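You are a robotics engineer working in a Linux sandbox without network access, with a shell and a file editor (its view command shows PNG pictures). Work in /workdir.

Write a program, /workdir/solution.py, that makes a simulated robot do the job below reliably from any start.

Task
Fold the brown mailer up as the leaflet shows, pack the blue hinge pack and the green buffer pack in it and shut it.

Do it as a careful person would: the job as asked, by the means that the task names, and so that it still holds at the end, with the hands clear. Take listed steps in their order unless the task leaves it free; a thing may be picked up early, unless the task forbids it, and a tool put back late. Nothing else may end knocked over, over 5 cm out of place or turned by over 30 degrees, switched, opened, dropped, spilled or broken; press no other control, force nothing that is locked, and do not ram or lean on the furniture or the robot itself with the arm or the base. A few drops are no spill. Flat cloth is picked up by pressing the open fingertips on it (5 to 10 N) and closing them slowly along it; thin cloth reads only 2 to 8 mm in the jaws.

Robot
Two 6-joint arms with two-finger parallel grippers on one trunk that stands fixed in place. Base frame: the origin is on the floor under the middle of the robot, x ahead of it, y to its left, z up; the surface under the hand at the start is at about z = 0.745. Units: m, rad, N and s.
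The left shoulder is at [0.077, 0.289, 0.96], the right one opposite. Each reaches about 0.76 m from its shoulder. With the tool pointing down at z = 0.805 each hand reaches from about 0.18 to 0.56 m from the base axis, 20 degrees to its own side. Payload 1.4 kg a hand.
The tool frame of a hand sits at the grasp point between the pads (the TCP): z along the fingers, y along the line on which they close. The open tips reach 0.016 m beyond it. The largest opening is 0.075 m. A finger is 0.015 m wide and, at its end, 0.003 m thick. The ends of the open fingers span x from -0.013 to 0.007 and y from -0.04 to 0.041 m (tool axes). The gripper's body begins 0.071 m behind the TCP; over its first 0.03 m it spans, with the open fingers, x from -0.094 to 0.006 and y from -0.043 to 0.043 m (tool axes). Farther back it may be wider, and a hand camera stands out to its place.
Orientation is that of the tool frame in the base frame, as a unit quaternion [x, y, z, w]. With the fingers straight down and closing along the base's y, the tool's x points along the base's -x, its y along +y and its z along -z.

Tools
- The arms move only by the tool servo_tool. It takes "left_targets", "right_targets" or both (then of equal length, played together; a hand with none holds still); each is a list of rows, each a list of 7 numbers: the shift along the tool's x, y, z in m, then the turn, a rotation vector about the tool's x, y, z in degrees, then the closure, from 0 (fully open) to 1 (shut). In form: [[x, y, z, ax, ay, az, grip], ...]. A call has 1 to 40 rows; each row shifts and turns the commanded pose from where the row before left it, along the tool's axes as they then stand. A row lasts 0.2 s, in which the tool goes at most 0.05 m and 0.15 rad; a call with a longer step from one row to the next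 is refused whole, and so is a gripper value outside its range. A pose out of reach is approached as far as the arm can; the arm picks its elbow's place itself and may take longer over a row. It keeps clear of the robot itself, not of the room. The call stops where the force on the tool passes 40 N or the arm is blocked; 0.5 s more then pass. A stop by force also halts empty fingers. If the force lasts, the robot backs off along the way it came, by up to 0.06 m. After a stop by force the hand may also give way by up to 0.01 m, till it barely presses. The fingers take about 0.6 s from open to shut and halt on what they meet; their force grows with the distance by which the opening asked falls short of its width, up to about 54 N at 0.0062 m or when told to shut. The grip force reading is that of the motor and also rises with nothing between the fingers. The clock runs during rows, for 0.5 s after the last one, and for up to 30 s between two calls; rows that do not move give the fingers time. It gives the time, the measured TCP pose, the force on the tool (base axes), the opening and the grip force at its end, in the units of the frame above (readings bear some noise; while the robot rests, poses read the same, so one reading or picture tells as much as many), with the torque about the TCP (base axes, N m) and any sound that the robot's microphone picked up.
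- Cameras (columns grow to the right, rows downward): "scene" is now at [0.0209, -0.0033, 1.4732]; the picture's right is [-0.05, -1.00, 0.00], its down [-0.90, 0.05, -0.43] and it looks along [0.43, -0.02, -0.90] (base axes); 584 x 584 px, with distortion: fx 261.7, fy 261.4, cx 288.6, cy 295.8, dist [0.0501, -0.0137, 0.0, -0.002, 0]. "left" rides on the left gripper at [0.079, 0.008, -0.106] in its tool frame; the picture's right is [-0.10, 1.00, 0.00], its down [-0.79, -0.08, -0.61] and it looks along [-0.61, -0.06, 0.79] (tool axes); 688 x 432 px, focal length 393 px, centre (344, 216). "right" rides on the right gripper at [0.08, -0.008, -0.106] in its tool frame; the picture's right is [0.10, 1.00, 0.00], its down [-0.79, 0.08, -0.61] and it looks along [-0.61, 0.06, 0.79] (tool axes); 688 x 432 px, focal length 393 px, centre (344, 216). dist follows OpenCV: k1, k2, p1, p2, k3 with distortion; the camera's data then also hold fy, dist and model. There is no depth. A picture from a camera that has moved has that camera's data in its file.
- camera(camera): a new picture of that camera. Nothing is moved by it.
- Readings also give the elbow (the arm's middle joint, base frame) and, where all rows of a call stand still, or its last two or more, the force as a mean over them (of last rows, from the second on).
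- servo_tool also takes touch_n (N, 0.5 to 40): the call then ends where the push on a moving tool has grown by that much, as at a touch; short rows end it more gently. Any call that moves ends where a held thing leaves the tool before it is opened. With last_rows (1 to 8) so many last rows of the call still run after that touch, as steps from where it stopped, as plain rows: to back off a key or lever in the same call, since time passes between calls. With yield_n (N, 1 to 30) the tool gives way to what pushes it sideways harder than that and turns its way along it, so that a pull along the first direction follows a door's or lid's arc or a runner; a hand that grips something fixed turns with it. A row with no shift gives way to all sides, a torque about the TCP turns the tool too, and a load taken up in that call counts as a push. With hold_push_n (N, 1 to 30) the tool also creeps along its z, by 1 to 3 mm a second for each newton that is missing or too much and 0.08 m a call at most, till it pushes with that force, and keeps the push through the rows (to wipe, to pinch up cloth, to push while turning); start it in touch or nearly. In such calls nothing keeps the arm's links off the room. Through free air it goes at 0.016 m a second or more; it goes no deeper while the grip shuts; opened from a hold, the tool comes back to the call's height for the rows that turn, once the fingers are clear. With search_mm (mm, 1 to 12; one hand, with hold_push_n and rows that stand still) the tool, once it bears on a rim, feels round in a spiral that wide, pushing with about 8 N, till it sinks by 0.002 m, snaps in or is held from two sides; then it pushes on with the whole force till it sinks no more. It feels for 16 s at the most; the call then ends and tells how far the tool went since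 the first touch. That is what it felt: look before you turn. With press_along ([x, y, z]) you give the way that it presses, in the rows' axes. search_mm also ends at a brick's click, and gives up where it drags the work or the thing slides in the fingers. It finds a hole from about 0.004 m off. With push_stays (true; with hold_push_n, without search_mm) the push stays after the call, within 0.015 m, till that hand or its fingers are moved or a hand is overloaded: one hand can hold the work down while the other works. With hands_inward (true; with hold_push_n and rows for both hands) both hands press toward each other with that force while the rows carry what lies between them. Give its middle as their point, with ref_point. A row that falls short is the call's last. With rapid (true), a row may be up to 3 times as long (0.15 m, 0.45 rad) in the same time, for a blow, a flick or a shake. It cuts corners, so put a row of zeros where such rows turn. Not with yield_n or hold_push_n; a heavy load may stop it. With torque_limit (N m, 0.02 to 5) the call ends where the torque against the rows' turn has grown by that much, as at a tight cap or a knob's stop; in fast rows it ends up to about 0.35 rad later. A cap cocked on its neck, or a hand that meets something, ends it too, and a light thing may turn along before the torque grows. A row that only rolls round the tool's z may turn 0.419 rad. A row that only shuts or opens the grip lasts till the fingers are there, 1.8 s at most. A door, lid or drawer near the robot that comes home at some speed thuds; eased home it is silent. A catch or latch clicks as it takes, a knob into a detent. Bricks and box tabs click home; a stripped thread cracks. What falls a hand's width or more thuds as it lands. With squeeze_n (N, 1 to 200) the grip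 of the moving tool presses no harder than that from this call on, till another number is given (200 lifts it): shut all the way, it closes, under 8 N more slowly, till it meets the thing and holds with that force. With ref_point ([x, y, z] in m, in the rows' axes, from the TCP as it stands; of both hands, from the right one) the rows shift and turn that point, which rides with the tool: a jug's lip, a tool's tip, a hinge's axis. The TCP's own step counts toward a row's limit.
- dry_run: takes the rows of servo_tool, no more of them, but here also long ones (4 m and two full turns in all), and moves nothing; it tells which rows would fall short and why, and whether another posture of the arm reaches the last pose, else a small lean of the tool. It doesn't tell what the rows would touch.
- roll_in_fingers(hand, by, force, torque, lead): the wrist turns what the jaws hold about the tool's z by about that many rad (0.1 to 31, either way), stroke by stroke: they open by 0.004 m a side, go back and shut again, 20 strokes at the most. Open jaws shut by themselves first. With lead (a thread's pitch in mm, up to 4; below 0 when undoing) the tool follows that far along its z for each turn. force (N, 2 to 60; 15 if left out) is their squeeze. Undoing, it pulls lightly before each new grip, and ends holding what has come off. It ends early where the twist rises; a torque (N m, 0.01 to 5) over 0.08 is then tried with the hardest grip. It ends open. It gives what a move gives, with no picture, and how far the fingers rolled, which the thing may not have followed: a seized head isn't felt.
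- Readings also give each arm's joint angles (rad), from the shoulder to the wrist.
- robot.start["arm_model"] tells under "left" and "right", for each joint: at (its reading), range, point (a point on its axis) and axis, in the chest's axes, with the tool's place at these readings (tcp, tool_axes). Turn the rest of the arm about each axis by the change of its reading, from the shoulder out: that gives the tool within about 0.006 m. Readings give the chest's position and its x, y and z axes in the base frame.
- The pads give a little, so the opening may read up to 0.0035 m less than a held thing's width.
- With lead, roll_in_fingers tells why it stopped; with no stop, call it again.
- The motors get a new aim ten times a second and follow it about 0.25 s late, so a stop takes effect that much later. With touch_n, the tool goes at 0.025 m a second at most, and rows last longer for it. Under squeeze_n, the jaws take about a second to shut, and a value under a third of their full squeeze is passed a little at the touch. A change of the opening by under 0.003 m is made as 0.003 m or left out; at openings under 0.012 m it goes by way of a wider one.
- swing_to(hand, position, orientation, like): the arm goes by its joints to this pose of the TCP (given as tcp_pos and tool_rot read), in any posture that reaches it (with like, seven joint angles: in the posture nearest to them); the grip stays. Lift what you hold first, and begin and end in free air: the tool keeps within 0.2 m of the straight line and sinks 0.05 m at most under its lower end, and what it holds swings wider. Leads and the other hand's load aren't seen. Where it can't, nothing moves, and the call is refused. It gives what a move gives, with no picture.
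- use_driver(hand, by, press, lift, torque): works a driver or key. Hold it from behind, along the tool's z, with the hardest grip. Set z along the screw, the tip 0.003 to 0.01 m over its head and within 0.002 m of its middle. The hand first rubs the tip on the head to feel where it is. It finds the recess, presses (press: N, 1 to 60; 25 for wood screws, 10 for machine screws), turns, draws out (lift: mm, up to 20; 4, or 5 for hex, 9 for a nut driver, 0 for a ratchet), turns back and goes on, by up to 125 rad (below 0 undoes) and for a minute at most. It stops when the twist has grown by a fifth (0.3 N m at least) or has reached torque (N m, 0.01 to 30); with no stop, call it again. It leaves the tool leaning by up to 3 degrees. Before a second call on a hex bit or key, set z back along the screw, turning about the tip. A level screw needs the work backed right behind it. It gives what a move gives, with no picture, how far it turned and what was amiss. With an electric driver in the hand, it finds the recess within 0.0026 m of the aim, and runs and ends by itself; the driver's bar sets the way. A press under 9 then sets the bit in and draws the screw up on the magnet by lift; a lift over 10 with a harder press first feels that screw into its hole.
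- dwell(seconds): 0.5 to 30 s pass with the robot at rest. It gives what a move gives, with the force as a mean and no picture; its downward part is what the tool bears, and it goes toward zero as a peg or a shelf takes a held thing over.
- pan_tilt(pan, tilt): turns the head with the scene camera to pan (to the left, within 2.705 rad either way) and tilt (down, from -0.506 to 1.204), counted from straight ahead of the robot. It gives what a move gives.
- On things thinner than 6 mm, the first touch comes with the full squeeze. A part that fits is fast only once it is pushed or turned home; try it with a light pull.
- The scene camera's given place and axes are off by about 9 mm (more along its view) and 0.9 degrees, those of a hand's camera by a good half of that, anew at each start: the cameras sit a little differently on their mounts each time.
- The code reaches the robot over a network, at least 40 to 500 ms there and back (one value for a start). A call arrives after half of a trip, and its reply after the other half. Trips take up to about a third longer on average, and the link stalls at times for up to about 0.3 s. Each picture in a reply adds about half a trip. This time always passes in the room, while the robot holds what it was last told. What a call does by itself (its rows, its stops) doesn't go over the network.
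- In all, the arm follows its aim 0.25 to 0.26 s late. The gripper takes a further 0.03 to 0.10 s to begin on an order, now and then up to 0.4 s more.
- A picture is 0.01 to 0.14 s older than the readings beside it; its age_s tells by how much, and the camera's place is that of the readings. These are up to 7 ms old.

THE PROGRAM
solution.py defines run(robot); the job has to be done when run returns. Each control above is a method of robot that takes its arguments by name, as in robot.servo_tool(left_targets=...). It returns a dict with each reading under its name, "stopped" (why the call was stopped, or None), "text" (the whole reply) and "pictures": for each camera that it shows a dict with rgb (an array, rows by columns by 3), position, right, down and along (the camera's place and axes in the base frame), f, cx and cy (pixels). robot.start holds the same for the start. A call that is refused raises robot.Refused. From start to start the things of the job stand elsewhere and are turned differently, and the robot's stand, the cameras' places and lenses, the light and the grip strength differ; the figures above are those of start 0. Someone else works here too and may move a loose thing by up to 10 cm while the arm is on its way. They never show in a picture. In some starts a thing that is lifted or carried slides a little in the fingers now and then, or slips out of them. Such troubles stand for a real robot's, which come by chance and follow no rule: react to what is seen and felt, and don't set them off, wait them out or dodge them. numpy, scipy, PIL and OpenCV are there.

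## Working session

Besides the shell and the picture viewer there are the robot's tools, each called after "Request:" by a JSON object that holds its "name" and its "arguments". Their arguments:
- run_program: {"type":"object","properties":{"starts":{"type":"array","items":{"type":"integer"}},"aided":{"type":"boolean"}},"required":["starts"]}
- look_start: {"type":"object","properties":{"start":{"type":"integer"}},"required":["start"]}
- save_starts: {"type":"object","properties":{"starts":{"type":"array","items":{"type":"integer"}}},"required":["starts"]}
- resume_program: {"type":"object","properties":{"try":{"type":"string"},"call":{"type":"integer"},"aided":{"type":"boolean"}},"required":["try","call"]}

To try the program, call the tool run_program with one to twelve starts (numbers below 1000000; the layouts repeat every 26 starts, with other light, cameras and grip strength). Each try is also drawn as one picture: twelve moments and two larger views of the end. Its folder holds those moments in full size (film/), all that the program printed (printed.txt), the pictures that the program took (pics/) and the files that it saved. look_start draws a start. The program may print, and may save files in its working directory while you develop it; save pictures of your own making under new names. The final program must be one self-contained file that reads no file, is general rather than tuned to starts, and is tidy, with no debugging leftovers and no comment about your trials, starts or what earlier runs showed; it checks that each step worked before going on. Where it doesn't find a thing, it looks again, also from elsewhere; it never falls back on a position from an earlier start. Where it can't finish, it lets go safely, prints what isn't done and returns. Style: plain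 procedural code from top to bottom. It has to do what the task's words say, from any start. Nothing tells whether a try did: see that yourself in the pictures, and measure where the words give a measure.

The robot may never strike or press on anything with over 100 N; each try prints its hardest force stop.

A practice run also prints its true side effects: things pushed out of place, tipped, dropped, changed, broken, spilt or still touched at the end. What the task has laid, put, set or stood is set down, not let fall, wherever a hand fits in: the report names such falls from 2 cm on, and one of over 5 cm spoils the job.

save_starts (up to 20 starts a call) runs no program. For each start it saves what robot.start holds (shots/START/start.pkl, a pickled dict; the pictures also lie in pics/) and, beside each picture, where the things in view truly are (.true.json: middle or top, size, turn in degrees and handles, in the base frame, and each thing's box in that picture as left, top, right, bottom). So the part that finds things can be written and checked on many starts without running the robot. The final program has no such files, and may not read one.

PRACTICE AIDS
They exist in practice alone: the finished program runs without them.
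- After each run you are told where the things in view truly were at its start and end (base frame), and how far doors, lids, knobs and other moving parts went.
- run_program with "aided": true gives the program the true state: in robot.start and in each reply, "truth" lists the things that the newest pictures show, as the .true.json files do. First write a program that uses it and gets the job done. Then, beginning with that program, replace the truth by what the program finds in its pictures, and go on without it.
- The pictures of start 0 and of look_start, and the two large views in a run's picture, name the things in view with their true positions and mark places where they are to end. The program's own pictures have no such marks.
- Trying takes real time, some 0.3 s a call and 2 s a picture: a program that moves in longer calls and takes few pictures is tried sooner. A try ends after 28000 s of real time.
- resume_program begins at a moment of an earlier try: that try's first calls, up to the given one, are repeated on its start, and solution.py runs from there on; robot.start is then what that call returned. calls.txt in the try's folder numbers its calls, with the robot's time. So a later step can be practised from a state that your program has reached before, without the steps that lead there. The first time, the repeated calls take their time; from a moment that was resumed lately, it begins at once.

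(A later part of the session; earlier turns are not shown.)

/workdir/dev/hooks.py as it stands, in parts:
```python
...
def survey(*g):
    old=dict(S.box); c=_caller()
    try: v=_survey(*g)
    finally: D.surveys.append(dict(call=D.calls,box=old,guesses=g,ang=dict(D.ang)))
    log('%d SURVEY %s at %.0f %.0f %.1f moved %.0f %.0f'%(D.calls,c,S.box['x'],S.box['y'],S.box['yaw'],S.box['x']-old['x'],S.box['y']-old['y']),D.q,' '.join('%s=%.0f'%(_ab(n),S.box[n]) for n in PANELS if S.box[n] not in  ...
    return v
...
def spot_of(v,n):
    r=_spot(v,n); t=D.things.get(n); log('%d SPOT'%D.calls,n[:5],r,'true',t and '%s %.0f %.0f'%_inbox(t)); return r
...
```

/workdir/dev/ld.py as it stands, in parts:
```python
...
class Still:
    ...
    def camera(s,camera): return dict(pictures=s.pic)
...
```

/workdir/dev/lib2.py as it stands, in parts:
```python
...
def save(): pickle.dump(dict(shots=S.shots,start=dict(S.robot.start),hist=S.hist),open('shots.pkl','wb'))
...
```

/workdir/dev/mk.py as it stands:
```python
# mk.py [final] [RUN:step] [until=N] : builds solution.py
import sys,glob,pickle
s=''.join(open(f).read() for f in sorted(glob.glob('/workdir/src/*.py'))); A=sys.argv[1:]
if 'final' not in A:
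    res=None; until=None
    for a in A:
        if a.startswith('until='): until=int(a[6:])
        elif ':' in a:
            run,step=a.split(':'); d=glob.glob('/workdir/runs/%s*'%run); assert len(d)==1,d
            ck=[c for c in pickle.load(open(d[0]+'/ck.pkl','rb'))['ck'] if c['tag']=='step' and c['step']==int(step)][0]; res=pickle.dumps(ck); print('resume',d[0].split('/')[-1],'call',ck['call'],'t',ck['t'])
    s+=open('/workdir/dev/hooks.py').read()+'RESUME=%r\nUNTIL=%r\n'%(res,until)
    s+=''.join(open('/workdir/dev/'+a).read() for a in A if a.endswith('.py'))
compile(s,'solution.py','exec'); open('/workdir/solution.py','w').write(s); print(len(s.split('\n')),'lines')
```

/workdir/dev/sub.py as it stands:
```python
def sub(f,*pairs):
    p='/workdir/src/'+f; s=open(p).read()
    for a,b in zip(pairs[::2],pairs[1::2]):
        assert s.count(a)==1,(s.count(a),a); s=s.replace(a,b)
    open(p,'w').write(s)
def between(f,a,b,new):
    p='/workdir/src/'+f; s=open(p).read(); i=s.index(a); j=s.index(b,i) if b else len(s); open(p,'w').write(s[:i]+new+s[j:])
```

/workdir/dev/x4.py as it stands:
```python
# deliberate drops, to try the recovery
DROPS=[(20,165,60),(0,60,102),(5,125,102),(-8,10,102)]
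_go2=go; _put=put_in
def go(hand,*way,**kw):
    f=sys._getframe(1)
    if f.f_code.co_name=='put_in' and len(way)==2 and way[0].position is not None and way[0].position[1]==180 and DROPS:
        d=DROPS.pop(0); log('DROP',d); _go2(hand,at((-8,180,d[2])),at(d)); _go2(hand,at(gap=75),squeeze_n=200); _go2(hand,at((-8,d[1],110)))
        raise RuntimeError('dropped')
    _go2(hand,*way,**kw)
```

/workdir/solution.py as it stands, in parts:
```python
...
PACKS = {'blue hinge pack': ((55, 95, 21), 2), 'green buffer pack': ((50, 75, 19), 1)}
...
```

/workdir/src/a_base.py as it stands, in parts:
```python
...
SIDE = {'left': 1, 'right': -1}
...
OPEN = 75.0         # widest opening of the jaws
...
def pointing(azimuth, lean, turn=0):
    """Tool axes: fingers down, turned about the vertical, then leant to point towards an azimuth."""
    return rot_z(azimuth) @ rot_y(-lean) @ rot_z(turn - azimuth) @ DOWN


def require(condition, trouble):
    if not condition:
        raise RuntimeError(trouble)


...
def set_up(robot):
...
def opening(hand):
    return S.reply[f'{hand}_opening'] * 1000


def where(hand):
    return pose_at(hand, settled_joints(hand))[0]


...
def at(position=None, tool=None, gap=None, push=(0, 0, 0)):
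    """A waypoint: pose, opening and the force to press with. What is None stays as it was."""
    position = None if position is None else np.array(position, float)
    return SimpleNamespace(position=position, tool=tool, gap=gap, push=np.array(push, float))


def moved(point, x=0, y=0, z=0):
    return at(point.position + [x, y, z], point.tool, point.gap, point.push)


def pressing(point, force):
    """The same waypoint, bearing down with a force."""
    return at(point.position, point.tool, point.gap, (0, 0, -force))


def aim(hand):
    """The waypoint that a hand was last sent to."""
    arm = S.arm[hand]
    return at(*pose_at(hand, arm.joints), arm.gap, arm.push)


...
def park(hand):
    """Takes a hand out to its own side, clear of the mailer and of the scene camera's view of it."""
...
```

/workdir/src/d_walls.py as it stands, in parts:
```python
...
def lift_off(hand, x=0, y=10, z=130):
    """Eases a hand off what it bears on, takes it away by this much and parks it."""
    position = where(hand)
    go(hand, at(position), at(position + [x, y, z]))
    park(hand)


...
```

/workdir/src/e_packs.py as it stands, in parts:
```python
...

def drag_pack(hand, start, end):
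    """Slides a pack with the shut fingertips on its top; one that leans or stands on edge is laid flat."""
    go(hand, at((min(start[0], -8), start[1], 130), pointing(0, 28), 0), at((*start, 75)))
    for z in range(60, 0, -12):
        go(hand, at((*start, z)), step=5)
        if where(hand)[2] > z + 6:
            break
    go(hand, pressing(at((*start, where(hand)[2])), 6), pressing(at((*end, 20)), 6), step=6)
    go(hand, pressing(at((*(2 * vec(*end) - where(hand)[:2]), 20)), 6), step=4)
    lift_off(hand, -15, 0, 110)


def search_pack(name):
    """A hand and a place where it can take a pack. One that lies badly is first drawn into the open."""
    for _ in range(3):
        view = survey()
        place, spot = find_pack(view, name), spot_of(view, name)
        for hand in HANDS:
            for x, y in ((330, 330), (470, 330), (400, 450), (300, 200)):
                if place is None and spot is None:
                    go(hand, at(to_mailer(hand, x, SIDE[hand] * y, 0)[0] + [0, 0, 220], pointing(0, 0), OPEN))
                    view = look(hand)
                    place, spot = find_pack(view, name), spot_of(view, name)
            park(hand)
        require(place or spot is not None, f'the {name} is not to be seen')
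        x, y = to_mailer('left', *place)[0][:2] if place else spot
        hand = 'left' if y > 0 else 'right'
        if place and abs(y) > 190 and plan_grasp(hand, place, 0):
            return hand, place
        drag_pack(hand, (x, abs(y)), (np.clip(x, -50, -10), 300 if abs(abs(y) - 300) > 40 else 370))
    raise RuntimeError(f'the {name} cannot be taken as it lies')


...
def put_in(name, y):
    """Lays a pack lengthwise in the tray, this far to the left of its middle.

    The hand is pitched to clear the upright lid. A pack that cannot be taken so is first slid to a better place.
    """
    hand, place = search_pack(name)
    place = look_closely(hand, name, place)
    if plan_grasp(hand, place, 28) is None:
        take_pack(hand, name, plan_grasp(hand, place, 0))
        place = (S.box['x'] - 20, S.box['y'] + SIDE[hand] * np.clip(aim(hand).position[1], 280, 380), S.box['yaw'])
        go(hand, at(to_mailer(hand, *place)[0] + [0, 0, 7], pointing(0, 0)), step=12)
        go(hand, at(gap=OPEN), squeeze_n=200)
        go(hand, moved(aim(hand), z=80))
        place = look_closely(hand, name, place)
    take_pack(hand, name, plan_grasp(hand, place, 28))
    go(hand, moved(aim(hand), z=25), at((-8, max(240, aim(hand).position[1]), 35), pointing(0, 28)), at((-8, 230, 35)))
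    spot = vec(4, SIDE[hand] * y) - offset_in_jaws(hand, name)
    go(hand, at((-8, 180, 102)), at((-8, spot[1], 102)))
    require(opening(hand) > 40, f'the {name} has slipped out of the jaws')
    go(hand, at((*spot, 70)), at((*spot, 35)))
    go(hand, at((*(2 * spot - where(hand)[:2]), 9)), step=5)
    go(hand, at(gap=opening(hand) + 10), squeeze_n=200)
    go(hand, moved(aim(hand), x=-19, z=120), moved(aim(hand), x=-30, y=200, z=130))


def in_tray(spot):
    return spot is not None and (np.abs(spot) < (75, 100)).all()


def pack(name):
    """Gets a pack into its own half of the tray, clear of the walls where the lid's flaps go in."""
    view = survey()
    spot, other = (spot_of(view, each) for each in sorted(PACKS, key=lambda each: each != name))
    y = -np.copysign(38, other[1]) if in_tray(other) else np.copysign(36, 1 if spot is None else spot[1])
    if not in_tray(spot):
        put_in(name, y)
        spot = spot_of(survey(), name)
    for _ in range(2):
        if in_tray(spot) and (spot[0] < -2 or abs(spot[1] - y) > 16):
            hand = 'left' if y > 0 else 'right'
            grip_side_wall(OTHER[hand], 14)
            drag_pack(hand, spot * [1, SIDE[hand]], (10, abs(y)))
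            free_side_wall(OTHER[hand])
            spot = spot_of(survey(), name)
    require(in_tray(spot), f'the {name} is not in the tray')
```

```bash
cd /workdir; python3 - <<'E'
import sys; sys.path.insert(0,'dev')
from sub import *
between('e_packs.py',"def drag_pack(","def search_pack(",'''def drag_pack(hand, start, end, pitch):
    """Slides a pack with the shut fingertips on its top; one that leans or stands on edge is laid flat."""
    go(hand, at((min(start[0], -8), start[1], 130), pointing(0, pitch), 0), at((*start, 75)))
    for z in range(60, 0, -8):
        go(hand, at((*start, z)), step=5)
        if where(hand)[2] > z + 4:
            break
    go(hand, pressing(at((*start, where(hand)[2])), 4), pressing(at((*end, 22)), 4), step=6)
    lag = np.clip(end - where(hand)[:2], -20, 20)
    go(hand, moved(aim(hand), *lag), step=4)
    lift_off(hand, -15, 0, 110)


''')
sub('e_packs.py',"300 if abs(abs(y) - 300) > 40 else 370))","300 if abs(abs(y) - 300) > 40 else 370), 38)",
"""    go(hand, at((-8, 180, 102)), at((-8, spot[1], 102)))
    require(opening(hand) > 40, f'the {name} has slipped out of the jaws')
    go(hand, at((*spot, 70)), at((*spot, 35)))
""","""    for way in (((-8, 180, 102), (-8, spot[1], 102)), ((*spot, 70), (*spot, 35))):
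        go(hand, *map(at, way))
        require(opening(hand) > 40, f'the {name} has slipped out of the jaws')
""")
between('e_packs.py',"    for _ in range(2):\n        if in_tray(spot) and",None,'''    for _ in range(2):
        if in_tray(spot) and (spot[0] < -8 or abs(spot[1]) > 64):
            hand = 'left' if spot[1] > 0 else 'right'
            drag_pack(hand, spot * [1, SIDE[hand]], (6, 36), 28)
            spot = spot_of(survey(), name)
    require(in_tray(spot), f'the {name} is not in the tray')
''')
E
sed -i 's/^DROPS=.*/DROPS=[(30,165,60),(-10,78,102),(5,118,102),(-22,60,102)]/; s/len(way)==2 and way\[0\].position is not None/len(way)==2 and way[0].position is not None/' dev/x4.py
python3 dev/mk.py 063_start20:8 until=10 x4.py
```

```text
resume 063_start20 call 281 t 759.7
1647 lines
```

Request:
{"name": "resume_program", "arguments": {"try": "063_start20", "call": 281, "aided": true}}

```text
start 20: the program ran to its end; ended at 988 s after 144 calls; force stops 0; side effects: spare hinge pack was dropped, not set down; spare buffer pack was dropped, not set down; blue hinge pack was let fall 9 cm into its place; green buffer pack was let fall 9 cm into its place; picture: runs/070_start20/film.png
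truly, at the start (base frame, m): brown mailer middle [0.425, -0.025, 0.746], turned -90.0 degrees; blue hinge pack middle [0.471, 0.326, 0.755], turned -110.0 degrees; brown mailer inside top [0.429, -0.025, 0.748], turned -90.0 degrees; green buffer pack middle [0.493, -0.383, 0.754], turned -87.0 degrees; brown mailer right front ear middle [0.326, -0.16, 0.746], turned to -0.0 degrees (shut 90.0, open 0.0); brown mailer front wall middle [0.325, -0.025, 0.746], turned to 0.0 degrees (shut 90.0, open 0.0); brown mailer right outer wall middle [0.425, -0.167, 0.746], turned to 0.0 degrees (shut 90.0, open 0.0); brown mailer right wall top middle [0.425, -0.205, 0.746], turned to 0.0 degrees (shut 90.0, open 0.0); brown mailer right inner wall middle [0.425, -0.242, 0.746], turned to 0.0 degrees (shut 90.0, open 0.0); brown mailer right back ear middle [0.524, -0.16, 0.746], turned to 0.0 degrees (shut 90.0, open 0.0); brown mailer left front ear middle [0.326, 0.11, 0.746], turned to -0.0 degrees (shut 90.0, open 0.0); brown mailer back wall middle [0.526, -0.025, 0.746], turned to -0.0 degrees (shut 90.0, open 0.0); brown mailer left outer wall middle [0.425, 0.117, 0.746], turned to 0.0 degrees (shut 90.0, open 0.0); brown mailer left wall top middle [0.425, 0.155, 0.746], turned to 0.0 degrees (shut 90.0, open 0.0); brown mailer right lid wing middle [0.626, -0.148, 0.746], turned to 0.0 degrees (shut 90.0, open 0.0); brown mailer left back ear middle [0.524, 0.11, 0.746], turned to 0.0 degrees (shut 90.0, open 0.0)
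truly, at the end (base frame, m): brown mailer middle [0.451, 0.04, 0.746], turned -89.0 degrees; blue hinge pack middle [0.437, 0.07, 0.758], turned 94.0 degrees; brown mailer inside top [0.455, 0.04, 0.748], turned -89.0 degrees; green buffer pack middle [0.429, -0.02, 0.757], turned 91.0 degrees; brown mailer left wall top middle [0.449, 0.146, 0.815], turned to 86.5 degrees (shut 90.0, open 0.0); brown mailer left lid wing middle [0.518, 0.164, 0.881], turned to -0.3 degrees (shut 90.0, open 0.0); brown mailer left outer wall middle [0.449, 0.149, 0.781], turned to 89.6 degrees (shut 90.0, open 0.0); brown mailer left inner wall middle [0.45, 0.142, 0.781], turned to 92.9 degrees (shut 90.0, open 0.0); brown mailer right wall top middle [0.452, -0.065, 0.815], turned to 89.8 degrees (shut 90.0, open 0.0); brown mailer right lid wing middle [0.52, -0.081, 0.881], turned to 0.0 degrees (shut 90.0, open 0.0); brown mailer front wall middle [0.384, 0.04, 0.78], turned to 89.3 degrees (shut 90.0, open 0.0); brown mailer right outer wall middle [0.452, -0.068, 0.781], turned to 89.6 degrees (shut 90.0, open 0.0); brown mailer right inner wall middle [0.452, -0.061, 0.781], turned to 89.6 degrees (shut 90.0, open 0.0); brown mailer tuck flap middle [0.52, 0.041, 0.975], turned to 0.0 degrees (shut 90.0, open 0.0); brown mailer lid middle [0.519, 0.041, 0.879], turned to -0.1 degrees (shut 90.0, open 0.0)
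truly, parts that move: brown mailer right front ear turns from 90 (shut) to 0 (open) degrees: -0 at the start, -0 to -0 on the way, -0 at the end; brown mailer front wall turns from 90 (shut) to 0 (open) degrees: 0 at the start, 0 to 89.3 on the way, 89.3 at the end; brown mailer right outer wall turns from 90 (shut) to 0 (open) degrees: 0 at the start, 0 to 89.6 on the way, 89.6 at the end; brown mailer right wall top turns from 90 (shut) to 0 (open) degrees: 0 at the start, 0 to 89.8 on the way, 89.8 at the end; brown mailer right inner wall turns from 90 (shut) to 0 (open) degrees: 0 at the start, 0 to 89.6 on the way, 89.6 at the end; brown mailer right back ear turns from 90 (shut) to 0 (open) degrees: 0 at the start, 0 to 0 on the way, 0 at the end; brown mailer left front ear turns from 90 (shut) to 0 (open) degrees: -0 at the start, -0 to 89.6 on the way, 89.6 at the end; brown mailer back wall turns from 90 (shut) to 0 (open) degrees: -0 at the start, -0 to 89.4 on the way, 89.4 at the end
```

```bash
cd /workdir; cut -c1-130 runs/070_start20/log.txt | grep -v "TRUE box\|let_go\|SURVEY\|green.*38[12]\|drag_pack:4\|take_pack\|INJAWS" | tail -n +8 | head -130
```

```text
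290 t=775 l put_in:15 [-15 232  30] e [-7  2 -5] 1 F [-1  1 -1] op 54  | box [1 1 0] -0 
291 PACK blue hinge pack left [407.8 231.2  -4.2] true (array([406.2, 231.9, 778.5]), 179, 2)
DROP (30, 165, 60)
292 t=777 l put_in:18 [ 23 168  54] e [-7  3 -6] 1 F [-1  2 -2] op 54  | box [5 3 0] -2 
293 t=778 l put_in:18 [ 23 167  54] e [-7  2 -6] 1 F [0 1 0] op 75  | box [5 3 1] -2 
294 t=780 l put_in:18 [ -9 166 111] e [-1  1  1] 0 F [ 1 -1 -1] op 75  | box [5 3 0] -2 
305 SPOT blue  [ 11.6 163.1] true [ 14.7 165.2   9. ] 3 0
305 SPOT green [  99.6 -374. ] true [ 105.  -380.4    8. ] 6 0
306 PACK blue hinge pack scene [445.8 168.2 179.1] true (array([443.6, 168.2, 753.5]), 0, 0)
306 SPOT blue  [ 11.4 163.1] true [ 14.6 165.2   9. ] 3 0
307 t=797 l drag_pack:2 [ 15 165  73] e [-2  0 -2] 0 F [-2  0  1] op 0  | box [0 0 0] 0 
315 t=811 l drag_pack:7 [-12 291  23] e [-2 -9  1] 2 F [-2 -2  7] op 0  | box [0 0 0] 0 
316 t=812 l drag_pack:9 [-11 298  22] e [ -3 -11   0] 3 F [-2 -3  5] op 0  | box [0 0 0] 0 
317 t=815 l lift_off:3 [-25 299 134] e [1 1 2] 1 F [ 0 -1 -1] op 0  | box [0 0 0] 0 
320 PACK blue hinge pack scene [431.2 278.2 164. ] true (array([429.9, 280.1, 753.5]), 164, 0)
320 SPOT blue  [ -7.5 271.4] true [ -4.9 276.3   9. ] -13 0
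321 t=822 l look_closely:5 [-34 282  84] e [-1  0 -1] 0 F [0 0 0] op 75  | box [1 0 0] 0 
322 PACK blue hinge pack left [429.8 282.2 163.8] true (array([429.9, 280.1, 753.5]), 164, 0)
326 PACK blue hinge pack left [428.1 282.  -16.1] true (array([429.8, 281.1, 754.5]), 163, 0)
327 t=831 l put_in:15 [-14 231  30] e [-6  1 -5] 1 F [-2  2 -2] op 54  | box [1 0 0] 0 
328 PACK blue hinge pack left [423.2 234.2 176.7] true (array([421.2, 234. , 779.5]), 176, 2)
DROP (-10, 78, 102)
329 t=834 l put_in:18 [-13  79  96] e [-3  1 -6] 1 F [-2  0 -3] op 54  | box [1 0 0] 0 
330 t=835 l put_in:18 [-13  79  96] e [-3  1 -6] 1 F [-2  0  1] op 75  | box [1 0 0] 0 
331 t=836 l put_in:18 [ -8  76 110] e [ 0 -2  0] 0 F [ 0  0 -2] op 75  | box [1 0 0] 0 
340 SPOT blue  [-3.5 31. ] true [-12.4  78.6  99. ] -1 2
   PLACED [-12.4  78.6  99. ] -0.5351042891047118 2
== STEP 9 pack green buffer pack call 340 t=847
341 SPOT blue  [-3.2 31.9] true [-12.1  78.7  99. ] -1 2
343 t=853 r look_closely:5 [ 76 383  84] e [ 0 -1 -1] 0 F [-1  0  1] op 75  | box [ 1 -1  0] 0 
349 t=866 r put_in:15 [ -9 229  33] e [-1 -1 -2] 0 F [-2 -1  0] op 49  | box [ 1 -1  0] 0 
DROP (5, 118, 102)
351 t=868 r put_in:18 [  4 118 100] e [-1  0 -2] 0 F [-1 -1  0] op 49  | box [ 1 -1  0] 0 
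352 t=870 r put_in:18 [  5 118 102] e [0 0 0] 0 F [0 0 0] op 75  | box [0 1 0] -1 
353 t=870 r put_in:18 [ -8 118 111] e [0 0 1] 0 F [2 1 0] op 75  | box [0 1 0] -1 
362 SPOT green [  14.5 -170. ] true [  17.1 -172.     8. ] 175 180
362 SPOT blue  [-3.1 31.7] true [-11.1  31.7  12. ] 182 180
363 PACK green buffer pack scene [ 430.5 -167.8   -6.3] true (array([ 427.9, -167.9,  752.5]), 172, 180)
363 SPOT green [  14.  -170.2] true [  16.7 -172.2    8. ] 175 180
364 t=886 r drag_pack:2 [ 19 172  75] e [0 0 0] 0 F [-1  1  0] op 0  | box [0 1 0] -1 
372 t=900 r drag_pack:7 [-14 295  21] e [-4 -5 -1] 1 F [2 2 1] op 0  | box [0 1 0] -1 
373 t=901 r drag_pack:9 [-11 299  19] e [-5 -7 -3] 2 F [-1  2  6] op 0  | box [0 1 0] -1 
374 t=904 r lift_off:3 [-27 298 132] e [0 0 3] 1 F [-1  0  0] op 0  | box [0 1 0] -1 
377 PACK green buffer pack scene [ 396.7 -287.8  172. ] true (array([ 393.7, -288.2,  752.5]), 173, 180)
377 SPOT green [ -13.1 -290.2] true [ -10.8 -294.     8. ] 176 180
378 t=910 r look_closely:5 [-37 290  84] e [ 0 -1 -1] 0 F [ 0 -1  1] op 75  | box [1 1 0] -1 
379 PACK green buffer pack right [ 394.8 -290.8   -6.8] true (array([ 393.7, -288.2,  752.5]), 173, 180)
383 PACK green buffer pack right [ 393.2 -291.3  172.6] true (array([ 394.7, -290.2,  753.5]), 173, 180)
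384 t=920 r put_in:15 [-10 230  34] e [-2  0 -1] 0 F [-2 -1  0] op 49  | box [1 1 0] -1 
385 PACK green buffer pack right [ 402.2 -224.2   -3.8] true (array([ 400.3, -224.1,  781.5]), 177, 179)
DROP (-22, 60, 102)
386 t=923 r put_in:18 [-24  60 100] e [-2  0 -2] 0 F [ 0 -2 -1] op 49  | box [1 1 0] -1 
387 t=924 r put_in:18 [-24  59 101] e [-2 -1 -1] 0 F [-1 -1  0] op 75  | box [1 1 0] -1 
388 t=925 r put_in:18 [ -9  60 108] e [-1  0 -2] 0 F [-2 -1  0] op 75  | box [1 1 0] -1 
399 SPOT green [-13.4 -55.6] true [-23.8 -60.8  11. ] 180 180
399 SPOT blue  [-3.4 31. ] true [-11.5  31.1  12. ] 183 180
400 t=944 r drag_pack:2 [-14  56  74] e [-1  1 -1] 0 F [0 0 0] op 0  | box [0 1 0] -0 
407 t=953 r drag_pack:7 [-14  54  24] e [-20  18   2] 6 F [-5 -4 12] op 0  | box [0 1 0] -0 
408 t=955 r drag_pack:9 [ 7 37 24] e [-19  19   2] 6 F [-4 -4 11] op 0  | box [17 18  0] 2 
409 t=958 r lift_off:3 [ -8  38 135] e [0 1 1] 0 F [ 0  0 -2] op 0  | box [17 18  0] 2 
412 SPOT green [-12.9 -57.3] true [-23.3 -59.7  11. ] 180 180
413 t=968 r drag_pack:2 [-14  57  74] e [-2  0 -1] 0 F [-1 -1  2] op 0  | box [0 1 0] -0 
420 t=977 r drag_pack:7 [-14  55  25] e [-20  19   3] 6 F [-6 -4 11] op 0  | box [0 1 0] -0 
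421 t=980 r drag_pack:9 [ 9 34 25] e [-16  17   3] 5 F [-3 -3  9] op 0  | box [22 21  0] 3 
422 t=982 r lift_off:3 [ -6  36 135] e [0 1 0] 0 F [-1  0 -1] op 0  | box [22 21  0] 3 
425 SPOT green [-11.6 -57.3] true [-22.1 -59.4  11. ] 180 180
   PLACED [-22.1 -59.4  11. ] 180.18165619452625 180
== END t=987 box [1 0 0] 0 B=89 F=89 lI=93 lO=90 lT=86 lbe=90 lfe=90 rI=90 rO=90 rT=90 rbe=90 rfe=90
```

```bash
cd /workdir; python3 - <<'E'
import sys; sys.path.insert(0,'dev')
from sub import *
between('e_packs.py',"def pack(name):",None,'''def pack(name):
    """Gets a pack into its own half of the tray, clear of the walls where the lid's flaps go in."""
    view = survey()
    spot, other = (spot_of(view, each) for each in sorted(PACKS, key=lambda each: each != name))
    if not in_tray(spot):
        side = -other[1] if in_tray(other) else 1 if spot is None else spot[1]
        put_in(name, np.copysign(37, side))
        require(in_tray(spot_of(survey(), name)), f'the {name} is not in the tray')
''')
sub('e_packs.py',"def drag_pack(hand, start, end, pitch):","def drag_pack(hand, start, end):","pointing(0, pitch), 0), at((*start, 75)))","pointing(0, 38), 0), at((*start, 75)))","else 370), 38)","else 370))")
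E
printf 'def run(robot):\n    robot.dwell(seconds=1)\n' > solution.py; grep -n "^33[0-9] \|^  ! 33" runs/059_start8/log.txt | cut -c1-160
```

```text
275:330 t=809 r take_pack:2 [-44 312  36] e [ 0  1 -1] 0 F [0 1 1] op 75  | box [0 0 0] -0 
276:331 t=810 r take_pack:3 [-46 311   4] e [-1  1 -3] 1 F [1 0 1] op 75  | box [0 0 0] -0 
277:332 t=813 r take_pack:4 [-46 312   4] e [-1  1 -3] 0 F [-1 -1  0] op 49  | box [0 0 0] -0 
278:  ! 333 stopped in row 9 (right hand): the held thing left the tool; the commanded pose is now the measured one ['heard: thud']
279:335 t=820 r pack:19 [  5  36 105] e [ 1 -2  0] 0 F [0 0 0] op 0  | box [0 0 0] -0 
280:335 FAILED the green buffer pack is not in the jaws
281:336 t=821 l let_go:7 [-140  396  186] e [-1 -1  0] 1 F [-1  0 -1] op 73  | box [0 0 0] -0 
282:337 t=822 l let_go:8 [-139  396  186] e [ 0 -1  0] 0 F [-1  0  0] op 73  | box [0 0 0] -0 
283:338 t=823 r let_go:7 [  6  35 107] e [ 1 -1  0] 0 F [-2 -2  0] op 0  | box [0 0 0] -0 
284:339 t=824 r let_go:8 [  6  35 107] e [ 0 -1  0] 0 F [-1 -1  0] op 20  | box [0 0 0] -0 
```

Request:
{"name": "resume_program", "arguments": {"try": "059_start8", "call": 336, "aided": true}}

```text
start 8: the program ran to its end; ended at 823 s after 1 calls; force stops 0; side effects: none; picture: runs/071_start8/film.png
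truly, at the start (base frame, m): brown mailer middle [0.375, -0.025, 0.746], turned -90.0 degrees; blue hinge pack middle [0.415, 0.324, 0.755], turned 0.0 degrees; brown mailer inside top [0.379, -0.025, 0.748], turned -90.0 degrees; green buffer pack middle [0.36, -0.349, 0.754], turned -101.0 degrees; brown mailer right wall top middle [0.375, -0.205, 0.746], turned to 0.0 degrees (shut 90.0, open 0.0); brown mailer right outer wall middle [0.375, -0.167, 0.746], turned to 0.0 degrees (shut 90.0, open 0.0); brown mailer right inner wall middle [0.375, -0.242, 0.746], turned to 0.0 degrees (shut 90.0, open 0.0); brown mailer right front ear middle [0.276, -0.16, 0.746], turned to -0.0 degrees (shut 90.0, open 0.0); brown mailer right back ear middle [0.474, -0.16, 0.746], turned to 0.0 degrees (shut 90.0, open 0.0); brown mailer front wall middle [0.275, -0.025, 0.746], turned to 0.0 degrees (shut 90.0, open 0.0); brown mailer left front ear middle [0.276, 0.11, 0.746], turned to -0.0 degrees (shut 90.0, open 0.0); brown mailer left wall top middle [0.375, 0.155, 0.746], turned to 0.0 degrees (shut 90.0, open 0.0); brown mailer left outer wall middle [0.375, 0.117, 0.746], turned to 0.0 degrees (shut 90.0, open 0.0); brown mailer left inner wall middle [0.375, 0.192, 0.746], turned to 0.0 degrees (shut 90.0, open 0.0); brown mailer back wall middle [0.476, -0.025, 0.746], turned to -0.0 degrees (shut 90.0, open 0.0); brown mailer right lid wing middle [0.576, -0.148, 0.746], turned to 0.0 degrees (shut 90.0, open 0.0)
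truly, at the end (base frame, m): brown mailer middle [0.41, 0.011, 0.746], turned -90.0 degrees; blue hinge pack middle [0.411, 0.047, 0.758], turned -89.0 degrees; brown mailer inside top [0.414, 0.011, 0.748], turned -90.0 degrees; green buffer pack middle [0.37, -0.271, 0.754], turned -95.0 degrees; brown mailer lid middle [0.478, 0.011, 0.879], turned to -0.4 degrees (shut 90.0, open 0.0); brown mailer right wall top middle [0.41, -0.094, 0.815], turned to 90.3 degrees (shut 90.0, open 0.0); brown mailer right inner wall middle [0.41, -0.09, 0.781], turned to 89.1 degrees (shut 90.0, open 0.0); brown mailer right outer wall middle [0.41, -0.097, 0.781], turned to 89.6 degrees (shut 90.0, open 0.0); brown mailer right lid wing middle [0.478, -0.111, 0.881], turned to 0.0 degrees (shut 90.0, open 0.0); brown mailer front wall middle [0.343, 0.011, 0.78], turned to 89.3 degrees (shut 90.0, open 0.0); brown mailer back wall middle [0.477, 0.011, 0.781], turned to 89.3 degrees (shut 90.0, open 0.0); brown mailer right front ear middle [0.373, -0.094, 0.78], turned to 89.6 degrees (shut 90.0, open 0.0); brown mailer right back ear middle [0.447, -0.094, 0.78], turned to 89.6 degrees (shut 90.0, open 0.0); brown mailer tuck flap middle [0.48, 0.011, 0.975], turned to 0.0 degrees (shut 90.0, open 0.0); brown mailer left wall top middle [0.41, 0.116, 0.815], turned to 86.2 degrees (shut 90.0, open 0.0); brown mailer left inner wall middle [0.41, 0.113, 0.781], turned to 93.1 degrees (shut 90.0, open 0.0)
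truly, parts that move: brown mailer right wall top turns from 90 (shut) to 0 (open) degrees: 0 at the start, -0.4 to 94.4 on the way, 90.3 at the end; brown mailer right outer wall turns from 90 (shut) to 0 (open) degrees: 0 at the start, 0 to 90.4 on the way, 89.6 at the end; brown mailer right inner wall turns from 90 (shut) to 0 (open) degrees: 0 at the start, -0.3 to 107.8 on the way, 89.1 at the end; brown mailer right front ear turns from 90 (shut) to 0 (open) degrees: -0 at the start, -3.1 to 154.3 on the way, 89.6 at the end; brown mailer right back ear turns from 90 (shut) to 0 (open) degrees: 0 at the start, -0.8 to 155.3 on the way, 89.6 at the end; brown mailer front wall turns from 90 (shut) to 0 (open) degrees: 0 at the start, 0 to 136.8 on the way, 89.3 at the end; brown mailer left front ear turns from 90 (shut) to 0 (open) degrees: -0 at the start, -3.1 to 127.8 on the way, 89.6 at the end; brown mailer left wall top turns from 90 (shut) to 0 (open) degrees: 0 at the start, -0.3 to 89 on the way, 86.2 at the end
```

```bash
cd /workdir; ls start0/pics pics | head -40; ls dev | head -80
```

```text
pics:
m.png

start0/pics:
000_left.json
000_left.png
000_right.json
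000_right.png
000_scene.json
000_scene.png
br.py
build.py
cal.py
cal0.py
cal1.py
cal2.py
cal3.py
chk.py
e1.py
e10.py
e11.py
e12.py
e13.py
e14.py
e15.py
e16.py
e17.py
e18.py
e2.py
e3.py
e4.py
e5.py
e6.py
e7.py
e8.py
e9.py
fit0.py
hist.py
hooks.py
kin.py
l.sh
ld.py
lib0.py
lib1.py
lib2.py
lid.py
logs.sh
mk.py
mock.py
mont.py
off.py
p1.py
plan.py
put.py
rect.py
reh.py
s.sh
see2.py
show.sh
st.py
sub.py
t1.py
t2.py
t3.py
t4.py
v.sh
vis.py
viz.py
x1.py
x2.py
x3.py
x4.py
x5.py
```

View /workdir/start0/pics/000_scene.png

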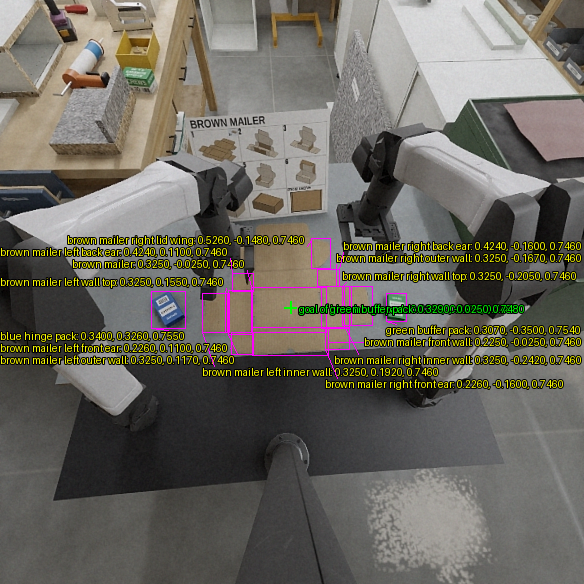

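```bash
cd /workdir; ls runs | head -5; ls runs/001_start0 runs/001_start0/pics | head -50
```

```text
003_start0
004_start0
005_start0
006_start2
007_start2ls: cannot access 'runs/001_start0': No such file or directory
ls: cannot access 'runs/001_start0/pics': No such file or directory
```

```bash
cd /workdir; ls runs/003_start0 runs/003_start0/pics | head -40; ls /tmp/*.png 2>/dev/null | head -40; ls shots | head -30; ls runs/063_start16/pics | head -30
```

```text
runs/003_start0:
calls.txt
film
film.png
pics
printed.txt
solution.py

runs/003_start0/pics:
000_left.json
000_left.png
000_right.json
000_right.png
000_scene.json
000_scene.png
002_scene.json
002_scene.png
011_left.json
011_left.png
013_left.json
013_left.png
015_left.json
015_left.png
018_left.json
018_left.png
021_left.json
021_left.png
022_scene.json
022_scene.png
/tmp/a.png
/tmp/avg.png
/tmp/b.png
/tmp/c.png
/tmp/l.png
/tmp/m.png
/tmp/m1.png
/tmp/m2.png
/tmp/v.png
0
1
10
11
12
13
14
15
16
17
18
19
2
20
21
22
23
24
25
3
4
5
6
7
8
9
000_left.json
000_left.png
000_right.json
000_right.png
000_scene.json
000_scene.png
005_scene.json
005_scene.png
007_left.json
007_left.png
010_left.json
010_left.png
012_left.json
012_left.png
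015_left.json
015_left.png
017_left.json
017_left.png
019_left.json
019_left.png
022_left.json
022_left.png
024_left.json
024_left.png
027_left.json
027_left.png
029_left.json
029_left.png
033_right.json
033_right.png
```

```bash
cd /workdir; cat src/a_base.py src/b_see.py > solution.py; cat >> solution.py <<'E'
def run(robot):
    set_up(robot)
    park('right')
    for x in (150,230):
        go('left', at((x,40,190),pointing(0,35),OPEN)); robot.camera(camera='left')
E
```

```text
(no output)
```

Request:
{"name": "run_program", "arguments": {"starts": [2], "aided": true}}

```text
start 2: the program ran to its end; ended at 12 s after 8 calls; force stops 0; side effects: none; picture: runs/072_start2/film.png
truly, at the start (base frame, m): brown mailer middle [0.375, -0.025, 0.746], turned -90.0 degrees; blue hinge pack middle [0.44, 0.312, 0.755], turned 83.0 degrees; brown mailer inside top [0.379, -0.025, 0.748], turned -90.0 degrees; green buffer pack middle [0.389, -0.379, 0.754], turned -79.0 degrees; brown mailer left front ear middle [0.276, 0.11, 0.746], turned to -0.0 degrees (shut 90.0, open 0.0); brown mailer right front ear middle [0.276, -0.16, 0.746], turned to -0.0 degrees (shut 90.0, open 0.0); brown mailer front wall middle [0.275, -0.025, 0.746], turned to 0.0 degrees (shut 90.0, open 0.0); brown mailer left outer wall middle [0.375, 0.117, 0.746], turned to 0.0 degrees (shut 90.0, open 0.0); brown mailer right outer wall middle [0.375, -0.167, 0.746], turned to 0.0 degrees (shut 90.0, open 0.0); brown mailer right wall top middle [0.375, -0.205, 0.746], turned to 0.0 degrees (shut 90.0, open 0.0); brown mailer left wall top middle [0.375, 0.155, 0.746], turned to 0.0 degrees (shut 90.0, open 0.0); brown mailer right inner wall middle [0.375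, -0.242, 0.746], turned to 0.0 degrees (shut 90.0, open 0.0); brown mailer left inner wall middle [0.375, 0.192, 0.746], turned to 0.0 degrees (shut 90.0, open 0.0); brown mailer right back ear middle [0.474, -0.16, 0.746], turned to 0.0 degrees (shut 90.0, open 0.0); brown mailer left back ear middle [0.474, 0.11, 0.746], turned to 0.0 degrees (shut 90.0, open 0.0); brown mailer back wall middle [0.476, -0.025, 0.746], turned to -0.0 degrees (shut 90.0, open 0.0)
truly, at the end (base frame, m): brown mailer middle [0.375, -0.025, 0.746], turned -90.0 degrees; brown mailer inside top [0.379, -0.025, 0.748], turned -90.0 degrees; green buffer pack middle [0.389, -0.379, 0.754], turned -79.0 degrees; brown mailer left lid wing middle [0.576, 0.098, 0.746], turned to 0.0 degrees (shut 90.0, open 0.0); brown mailer lid middle [0.574, -0.025, 0.746], turned to 0.0 degrees (shut 90.0, open 0.0); brown mailer tuck flap middle [0.67, -0.025, 0.746], turned to -0.0 degrees (shut 90.0, open 0.0); brown mailer left back ear middle [0.474, 0.11, 0.746], turned to 0.0 degrees (shut 90.0, open 0.0); brown mailer back wall middle [0.476, -0.025, 0.746], turned to -0.0 degrees (shut 90.0, open 0.0); brown mailer right inner wall middle [0.375, -0.242, 0.746], turned to 0.0 degrees (shut 90.0, open 0.0); brown mailer right lid wing middle [0.576, -0.148, 0.746], turned to 0.0 degrees (shut 90.0, open 0.0); brown mailer right wall top middle [0.375, -0.205, 0.746], turned to 0.0 degrees (shut 90.0, open 0.0); brown mailer left outer wall middle [0.375, 0.117, 0.746], turned to 0.0 degrees (shut 90.0, open 0.0); brown mailer right front ear middle [0.276, -0.16, 0.746], turned to -0.0 degrees (shut 90.0, open 0.0); brown mailer left wall top middle [0.375, 0.155, 0.746], turned to 0.0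 degrees (shut 90.0, open 0.0); brown mailer right outer wall middle [0.375, -0.167, 0.746], turned to 0.0 degrees (shut 90.0, open 0.0); brown mailer right back ear middle [0.474, -0.16, 0.746], turned to 0.0 degrees (shut 90.0, open 0.0)
truly, parts that move: brown mailer left front ear turns from 90 (shut) to 0 (open) degrees: -0 at the start, -0 to -0 on the way, -0 at the end; brown mailer right front ear turns from 90 (shut) to 0 (open) degrees: -0 at the start, -0 to -0 on the way, -0 at the end; brown mailer front wall turns from 90 (shut) to 0 (open) degrees: 0 at the start, 0 to 0 on the way, 0 at the end; brown mailer left outer wall turns from 90 (shut) to 0 (open) degrees: 0 at the start, 0 to 0 on the way, 0 at the end; brown mailer right outer wall turns from 90 (shut) to 0 (open) degrees: 0 at the start, 0 to 0 on the way, 0 at the end; brown mailer right wall top turns from 90 (shut) to 0 (open) degrees: 0 at the start, 0 to 0 on the way, 0 at the end; brown mailer left wall top turns from 90 (shut) to 0 (open) degrees: 0 at the start, 0 to 0 on the way, 0 at the end; brown mailer right inner wall turns from 90 (shut) to 0 (open) degrees: 0 at the start, 0 to 0 on the way, 0 at the end
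```

```bash
cd /workdir; ls runs/072_start2/pics; python3 -c "
from PIL import Image
import glob
f=sorted(glob.glob('runs/072_start2/pics/*_left.png'))[-1]
im=Image.open(f); im.resize((1376,864),Image.LANCZOS).save('/tmp/leaf.png')"
```

```text
000_left.json
000_left.png
000_right.json
000_right.png
000_scene.json
000_scene.png
007_left.json
007_left.png
010_left.json
010_left.png
```

View /tmp/leaf.png

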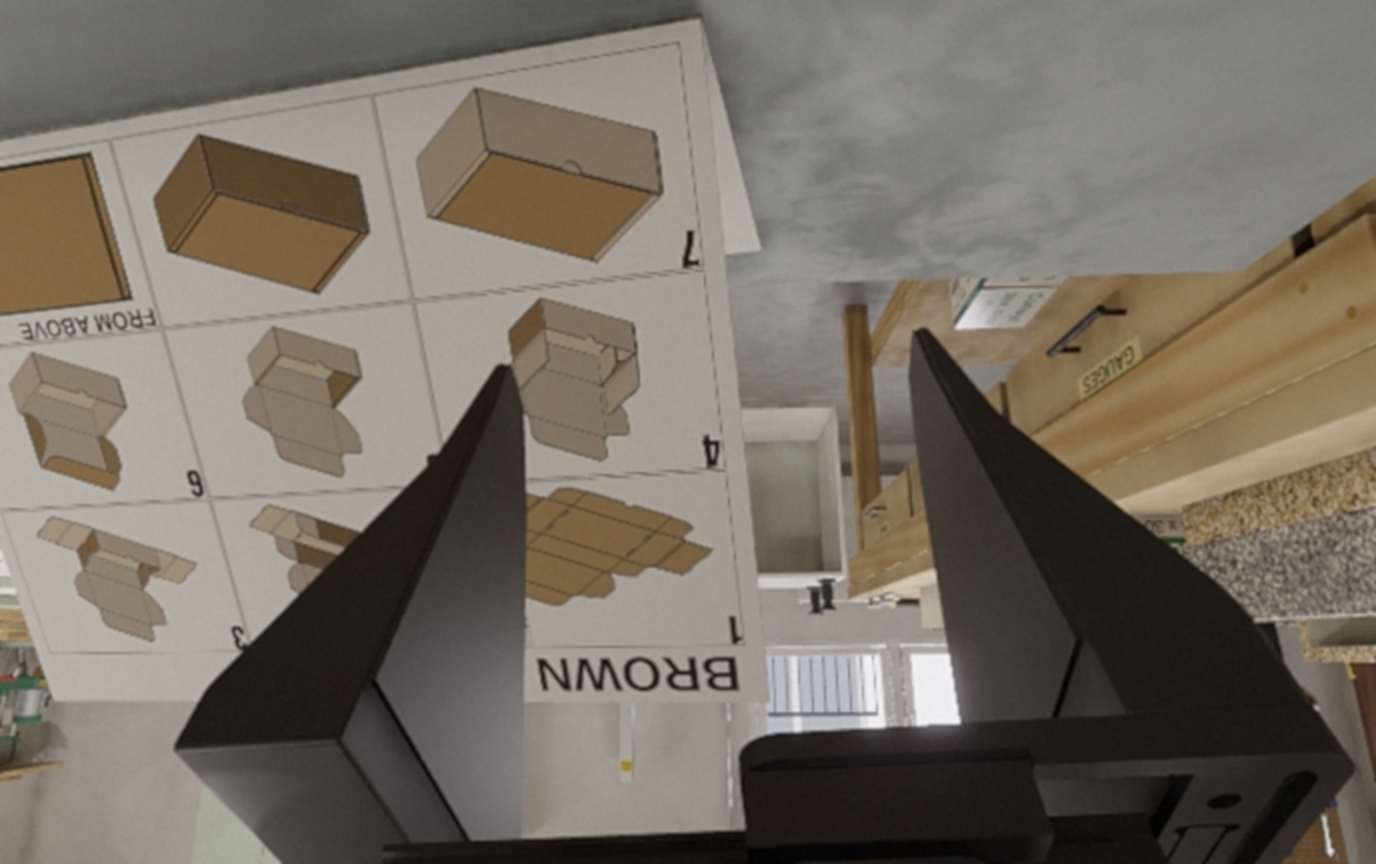

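```bash
cd /workdir; python3 -c "
from PIL import Image
a=Image.open('runs/072_start2/pics/010_left.png').rotate(180).crop((310,100,688,300)).resize((1512,800),Image.LANCZOS)
a.save('/tmp/leaf.png')"
```

```text
(no output)
```

View /tmp/leaf.png

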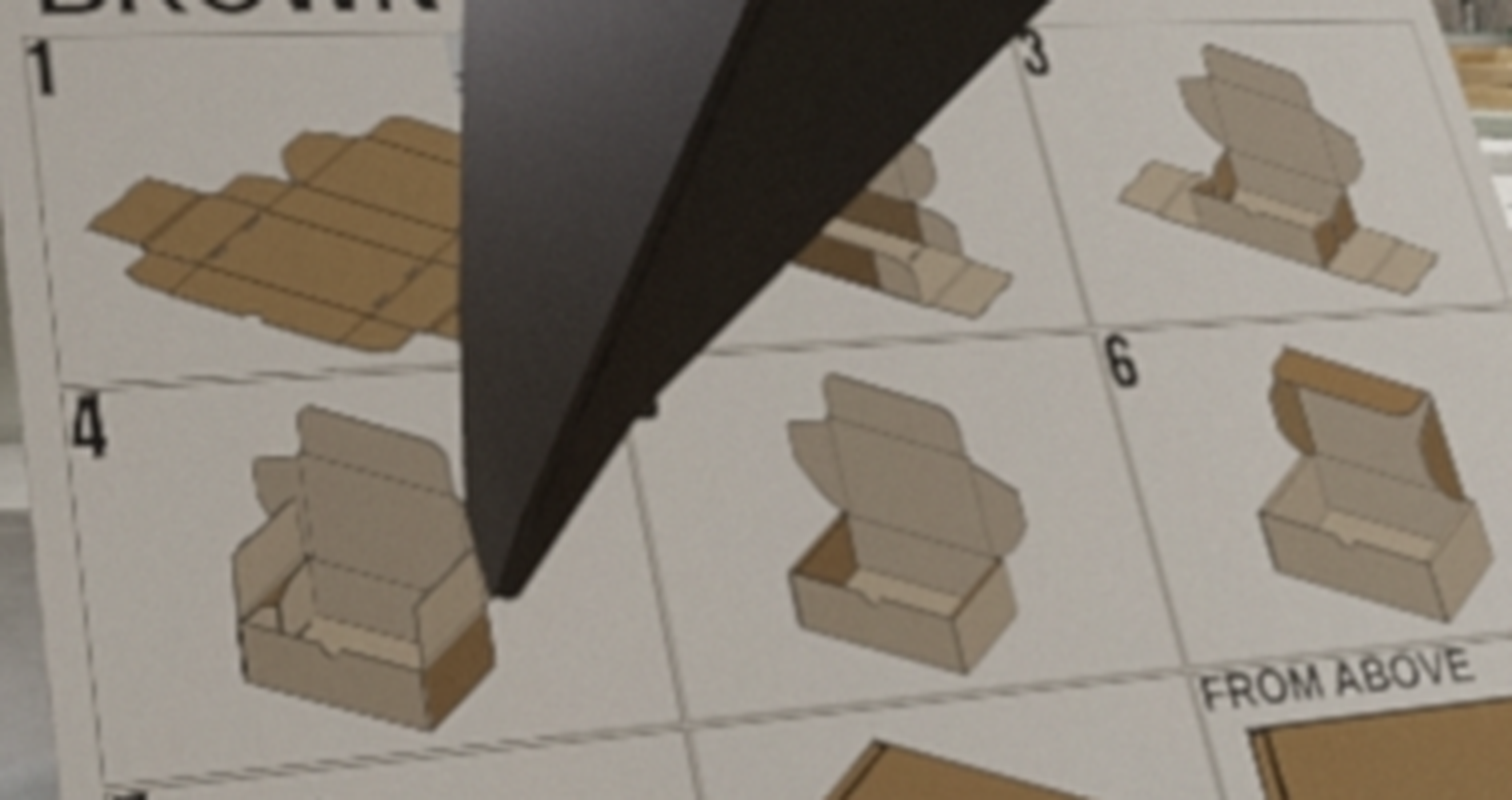

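```bash
cd /workdir; awk 'length>110 {print FILENAME":"FNR": "$0}' src/*.py; python3 -m pyflakes --version 2>/dev/null
```

```text
src/a_base.py:346:         last = at(**{key: getattr(last, key) if value is None else value for key, value in vars(point).items()})
src/b_see.py:111:         step = np.linalg.solve(information + np.diag(1 / spread ** 2), weighted.T @ shifts + towards / spread ** 2)
src/b_see.py:119:          ((370, 170, 160), (0, 0, -90)), ((430, 130, 120), (-90, 15, -100)), ((320, 100, 100), (-90, 15, -70)),
src/b_see.py:141:         scores = cv2.matchTemplate(card, np.float32(2.0 * shape - grown(shape, 8)), cv2.TM_CCORR) / shape.sum()
src/b_see.py:163:     before, peak, after = (drop[np.arange(len(best)), np.clip(best, 1, drop.shape[1] - 2) + k] for k in (-1, 0, 1))
src/b_see.py:164:     shifts = steps[14 + best] + np.clip((after - before) / np.maximum(2 * peak - before - after, 1e-6), -1, 1) / 4
src/b_see.py:179:         slopes = np.column_stack([np.sum((project(v, points) - pixels) * normals, axis=1) * 100 for v in nudged])
src/b_see.py:201:         tips.append((left + (columns[rows < rows.min() + 10].mean() + 0.5) / 4 - 0.5, top + rows.min() / 4 - 0.5))
src/b_see.py:218:             position, axes = seen_from(flat_blank(*values[36:]), *hand_camera(view.camera, view.joints, errors[view.camera]))
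src/b_see.py:221:         parts += [(fingertip_pixels(view, errors[view.camera]) - tips).ravel() / 0.7 for view, tips in fingertips]
src/b_see.py:224:     values = np.r_[S.arm['left'].errors, S.arm['right'].errors, [S.box[key] for key in ('x', 'y', 'z', 'yaw')]]
src/b_see.py:289:     S.tones[sighting.camera] = [np.median(warmth[part & lit]) for part in (grown(card, 12) & ~grown(card, 3), grown(card, -2))]
src/b_see.py:333:                                        vec(*slack.values()), vec(*(prior[name] - box[name] for name in slack)))
src/b_see.py:352:         box = likeliest(view, [match_mailer(view, dict(S.box, **guess), reach, turn) for guess in guesses or [{}]])
src/c_packs_see.py:37:     corners = np.array([(x * length / 2, y * width / 2, z * height) for x in (-1, 1) for y in (-1, 1) for z in (0, 1)])
src/c_packs_see.py:56:             fit = least_squares(misfit, [*middle[:2], bearing, 0], loss='soft_l1', diff_step=1e-3, max_nfev=30)
src/d_walls.py:61:     return at(vec(end * 66.5, 105, 1.5) + upward * up + outward * out, np.column_stack([x, np.cross(z, x), z]), gap)
src/d_walls.py:133:         way.append(at(rot_z(share * turn) @ point.position + share * shift + [0, 0, 2], rot_z(share * turn) @ point.tool))
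src/d_walls.py:165:     go(hand, *(behind_wall(angle, force=angle / 45) for angle in (30, 45, 60, 80, 100, 120, 135, 146)), step=10)
src/d_walls.py:180:         tool = pointing(-85 + 10 * share, 50, -20 - 25 * share) if end == FRONT else pointing(-90 + 30 * share, 50, 45 * share)
src/d_walls.py:189:     swing = ((0, 18, 50), (20, 18, 47), (40, 20, 45), (60, 22, 45), (80, 23, 45), (100, 23, 45), (120, 23, 45), (135, 23, 45))
src/d_walls.py:260:         go(hand, outer_tip_at(275, 50, 45, 60), outer_tip_at(266, 4, 55, 60), outer_tip_at(222, 4, 55, 60), step=12)
src/d_walls.py:265:     go(hand, *(by_strip(*pose) for pose in ((15, 28), (30, 20), (45, 15), (60, 12), (80, 10))), step=12, turn=4)
src/d_walls.py:277:        inner_tip_at(*on_strip(80, 25, 37, 3), 62, 62), spanning((86, 99), (116, 45)), spanning((71, 83), (111, 42)),
src/d_walls.py:282:     go(hand, spanning((67, 72), (111, 39)), spanning((66, 62), (111, 36)), spanning((68, 52), (111, 32)), step=10, turn=4)
src/d_walls.py:289:     go(hand, *(spanning(on_inner_wall(drop, along), outer) for drop, along, *outer in roll), across(103, 14, 0, 10),
src/d_walls.py:336:     survey(*(dict(zip(names, angles)) for angles in ((90, 90, 90), (70, 60, 70), (50, 45, 60), (35, 10, 10), (1, 1, 1))))
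src/d_walls.py:383:     require(np.hypot(S.box['x'] - 420, S.box['y']) < 20 and abs(S.box['yaw']) < 8, 'the tray has not come along')
src/e_packs.py:7:     return axes.T @ (vec(x, y, S.box['z']) - origin) * [1, SIDE[hand], 1], (bearing - S.box['yaw']) * SIDE[hand]
src/e_packs.py:14:     return (np.linalg.norm(position - point.position) < 2 and np.linalg.norm(rotation_vector(tool @ point.tool.T)) < 2
src/e_packs.py:103:     The hand is pitched to clear the upright lid. A pack that cannot be taken so is first slid to a better place.
src/e_packs.py:109:         place = (S.box['x'] - 20, S.box['y'] + SIDE[hand] * np.clip(aim(hand).position[1], 280, 380), S.box['yaw'])
src/e_packs.py:115:     go(hand, moved(aim(hand), z=25), at((-8, max(240, aim(hand).position[1]), 35), pointing(0, 28)), at((-8, 230, 35)))
src/f_lid.py:19:     return at(on_lid(0, vec(-along * sin(wing), 97 + along * cos(wing), 72)), pointing(wing - 90, 62, wing - 90), gap)
src/f_lid.py:47:     return at((front + back) / 2, pointing(0, np.degrees(np.arctan2(span[2], span[0])), -90), np.linalg.norm(span),
src/f_lid.py:145:     go(hand, back_tip_on_lid(72, 35, 48, 4), back_tip_on_lid(76, 18, 55, 4), back_tip_on_lid(80, 0, 58, 4), step=6, turn=4)
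```

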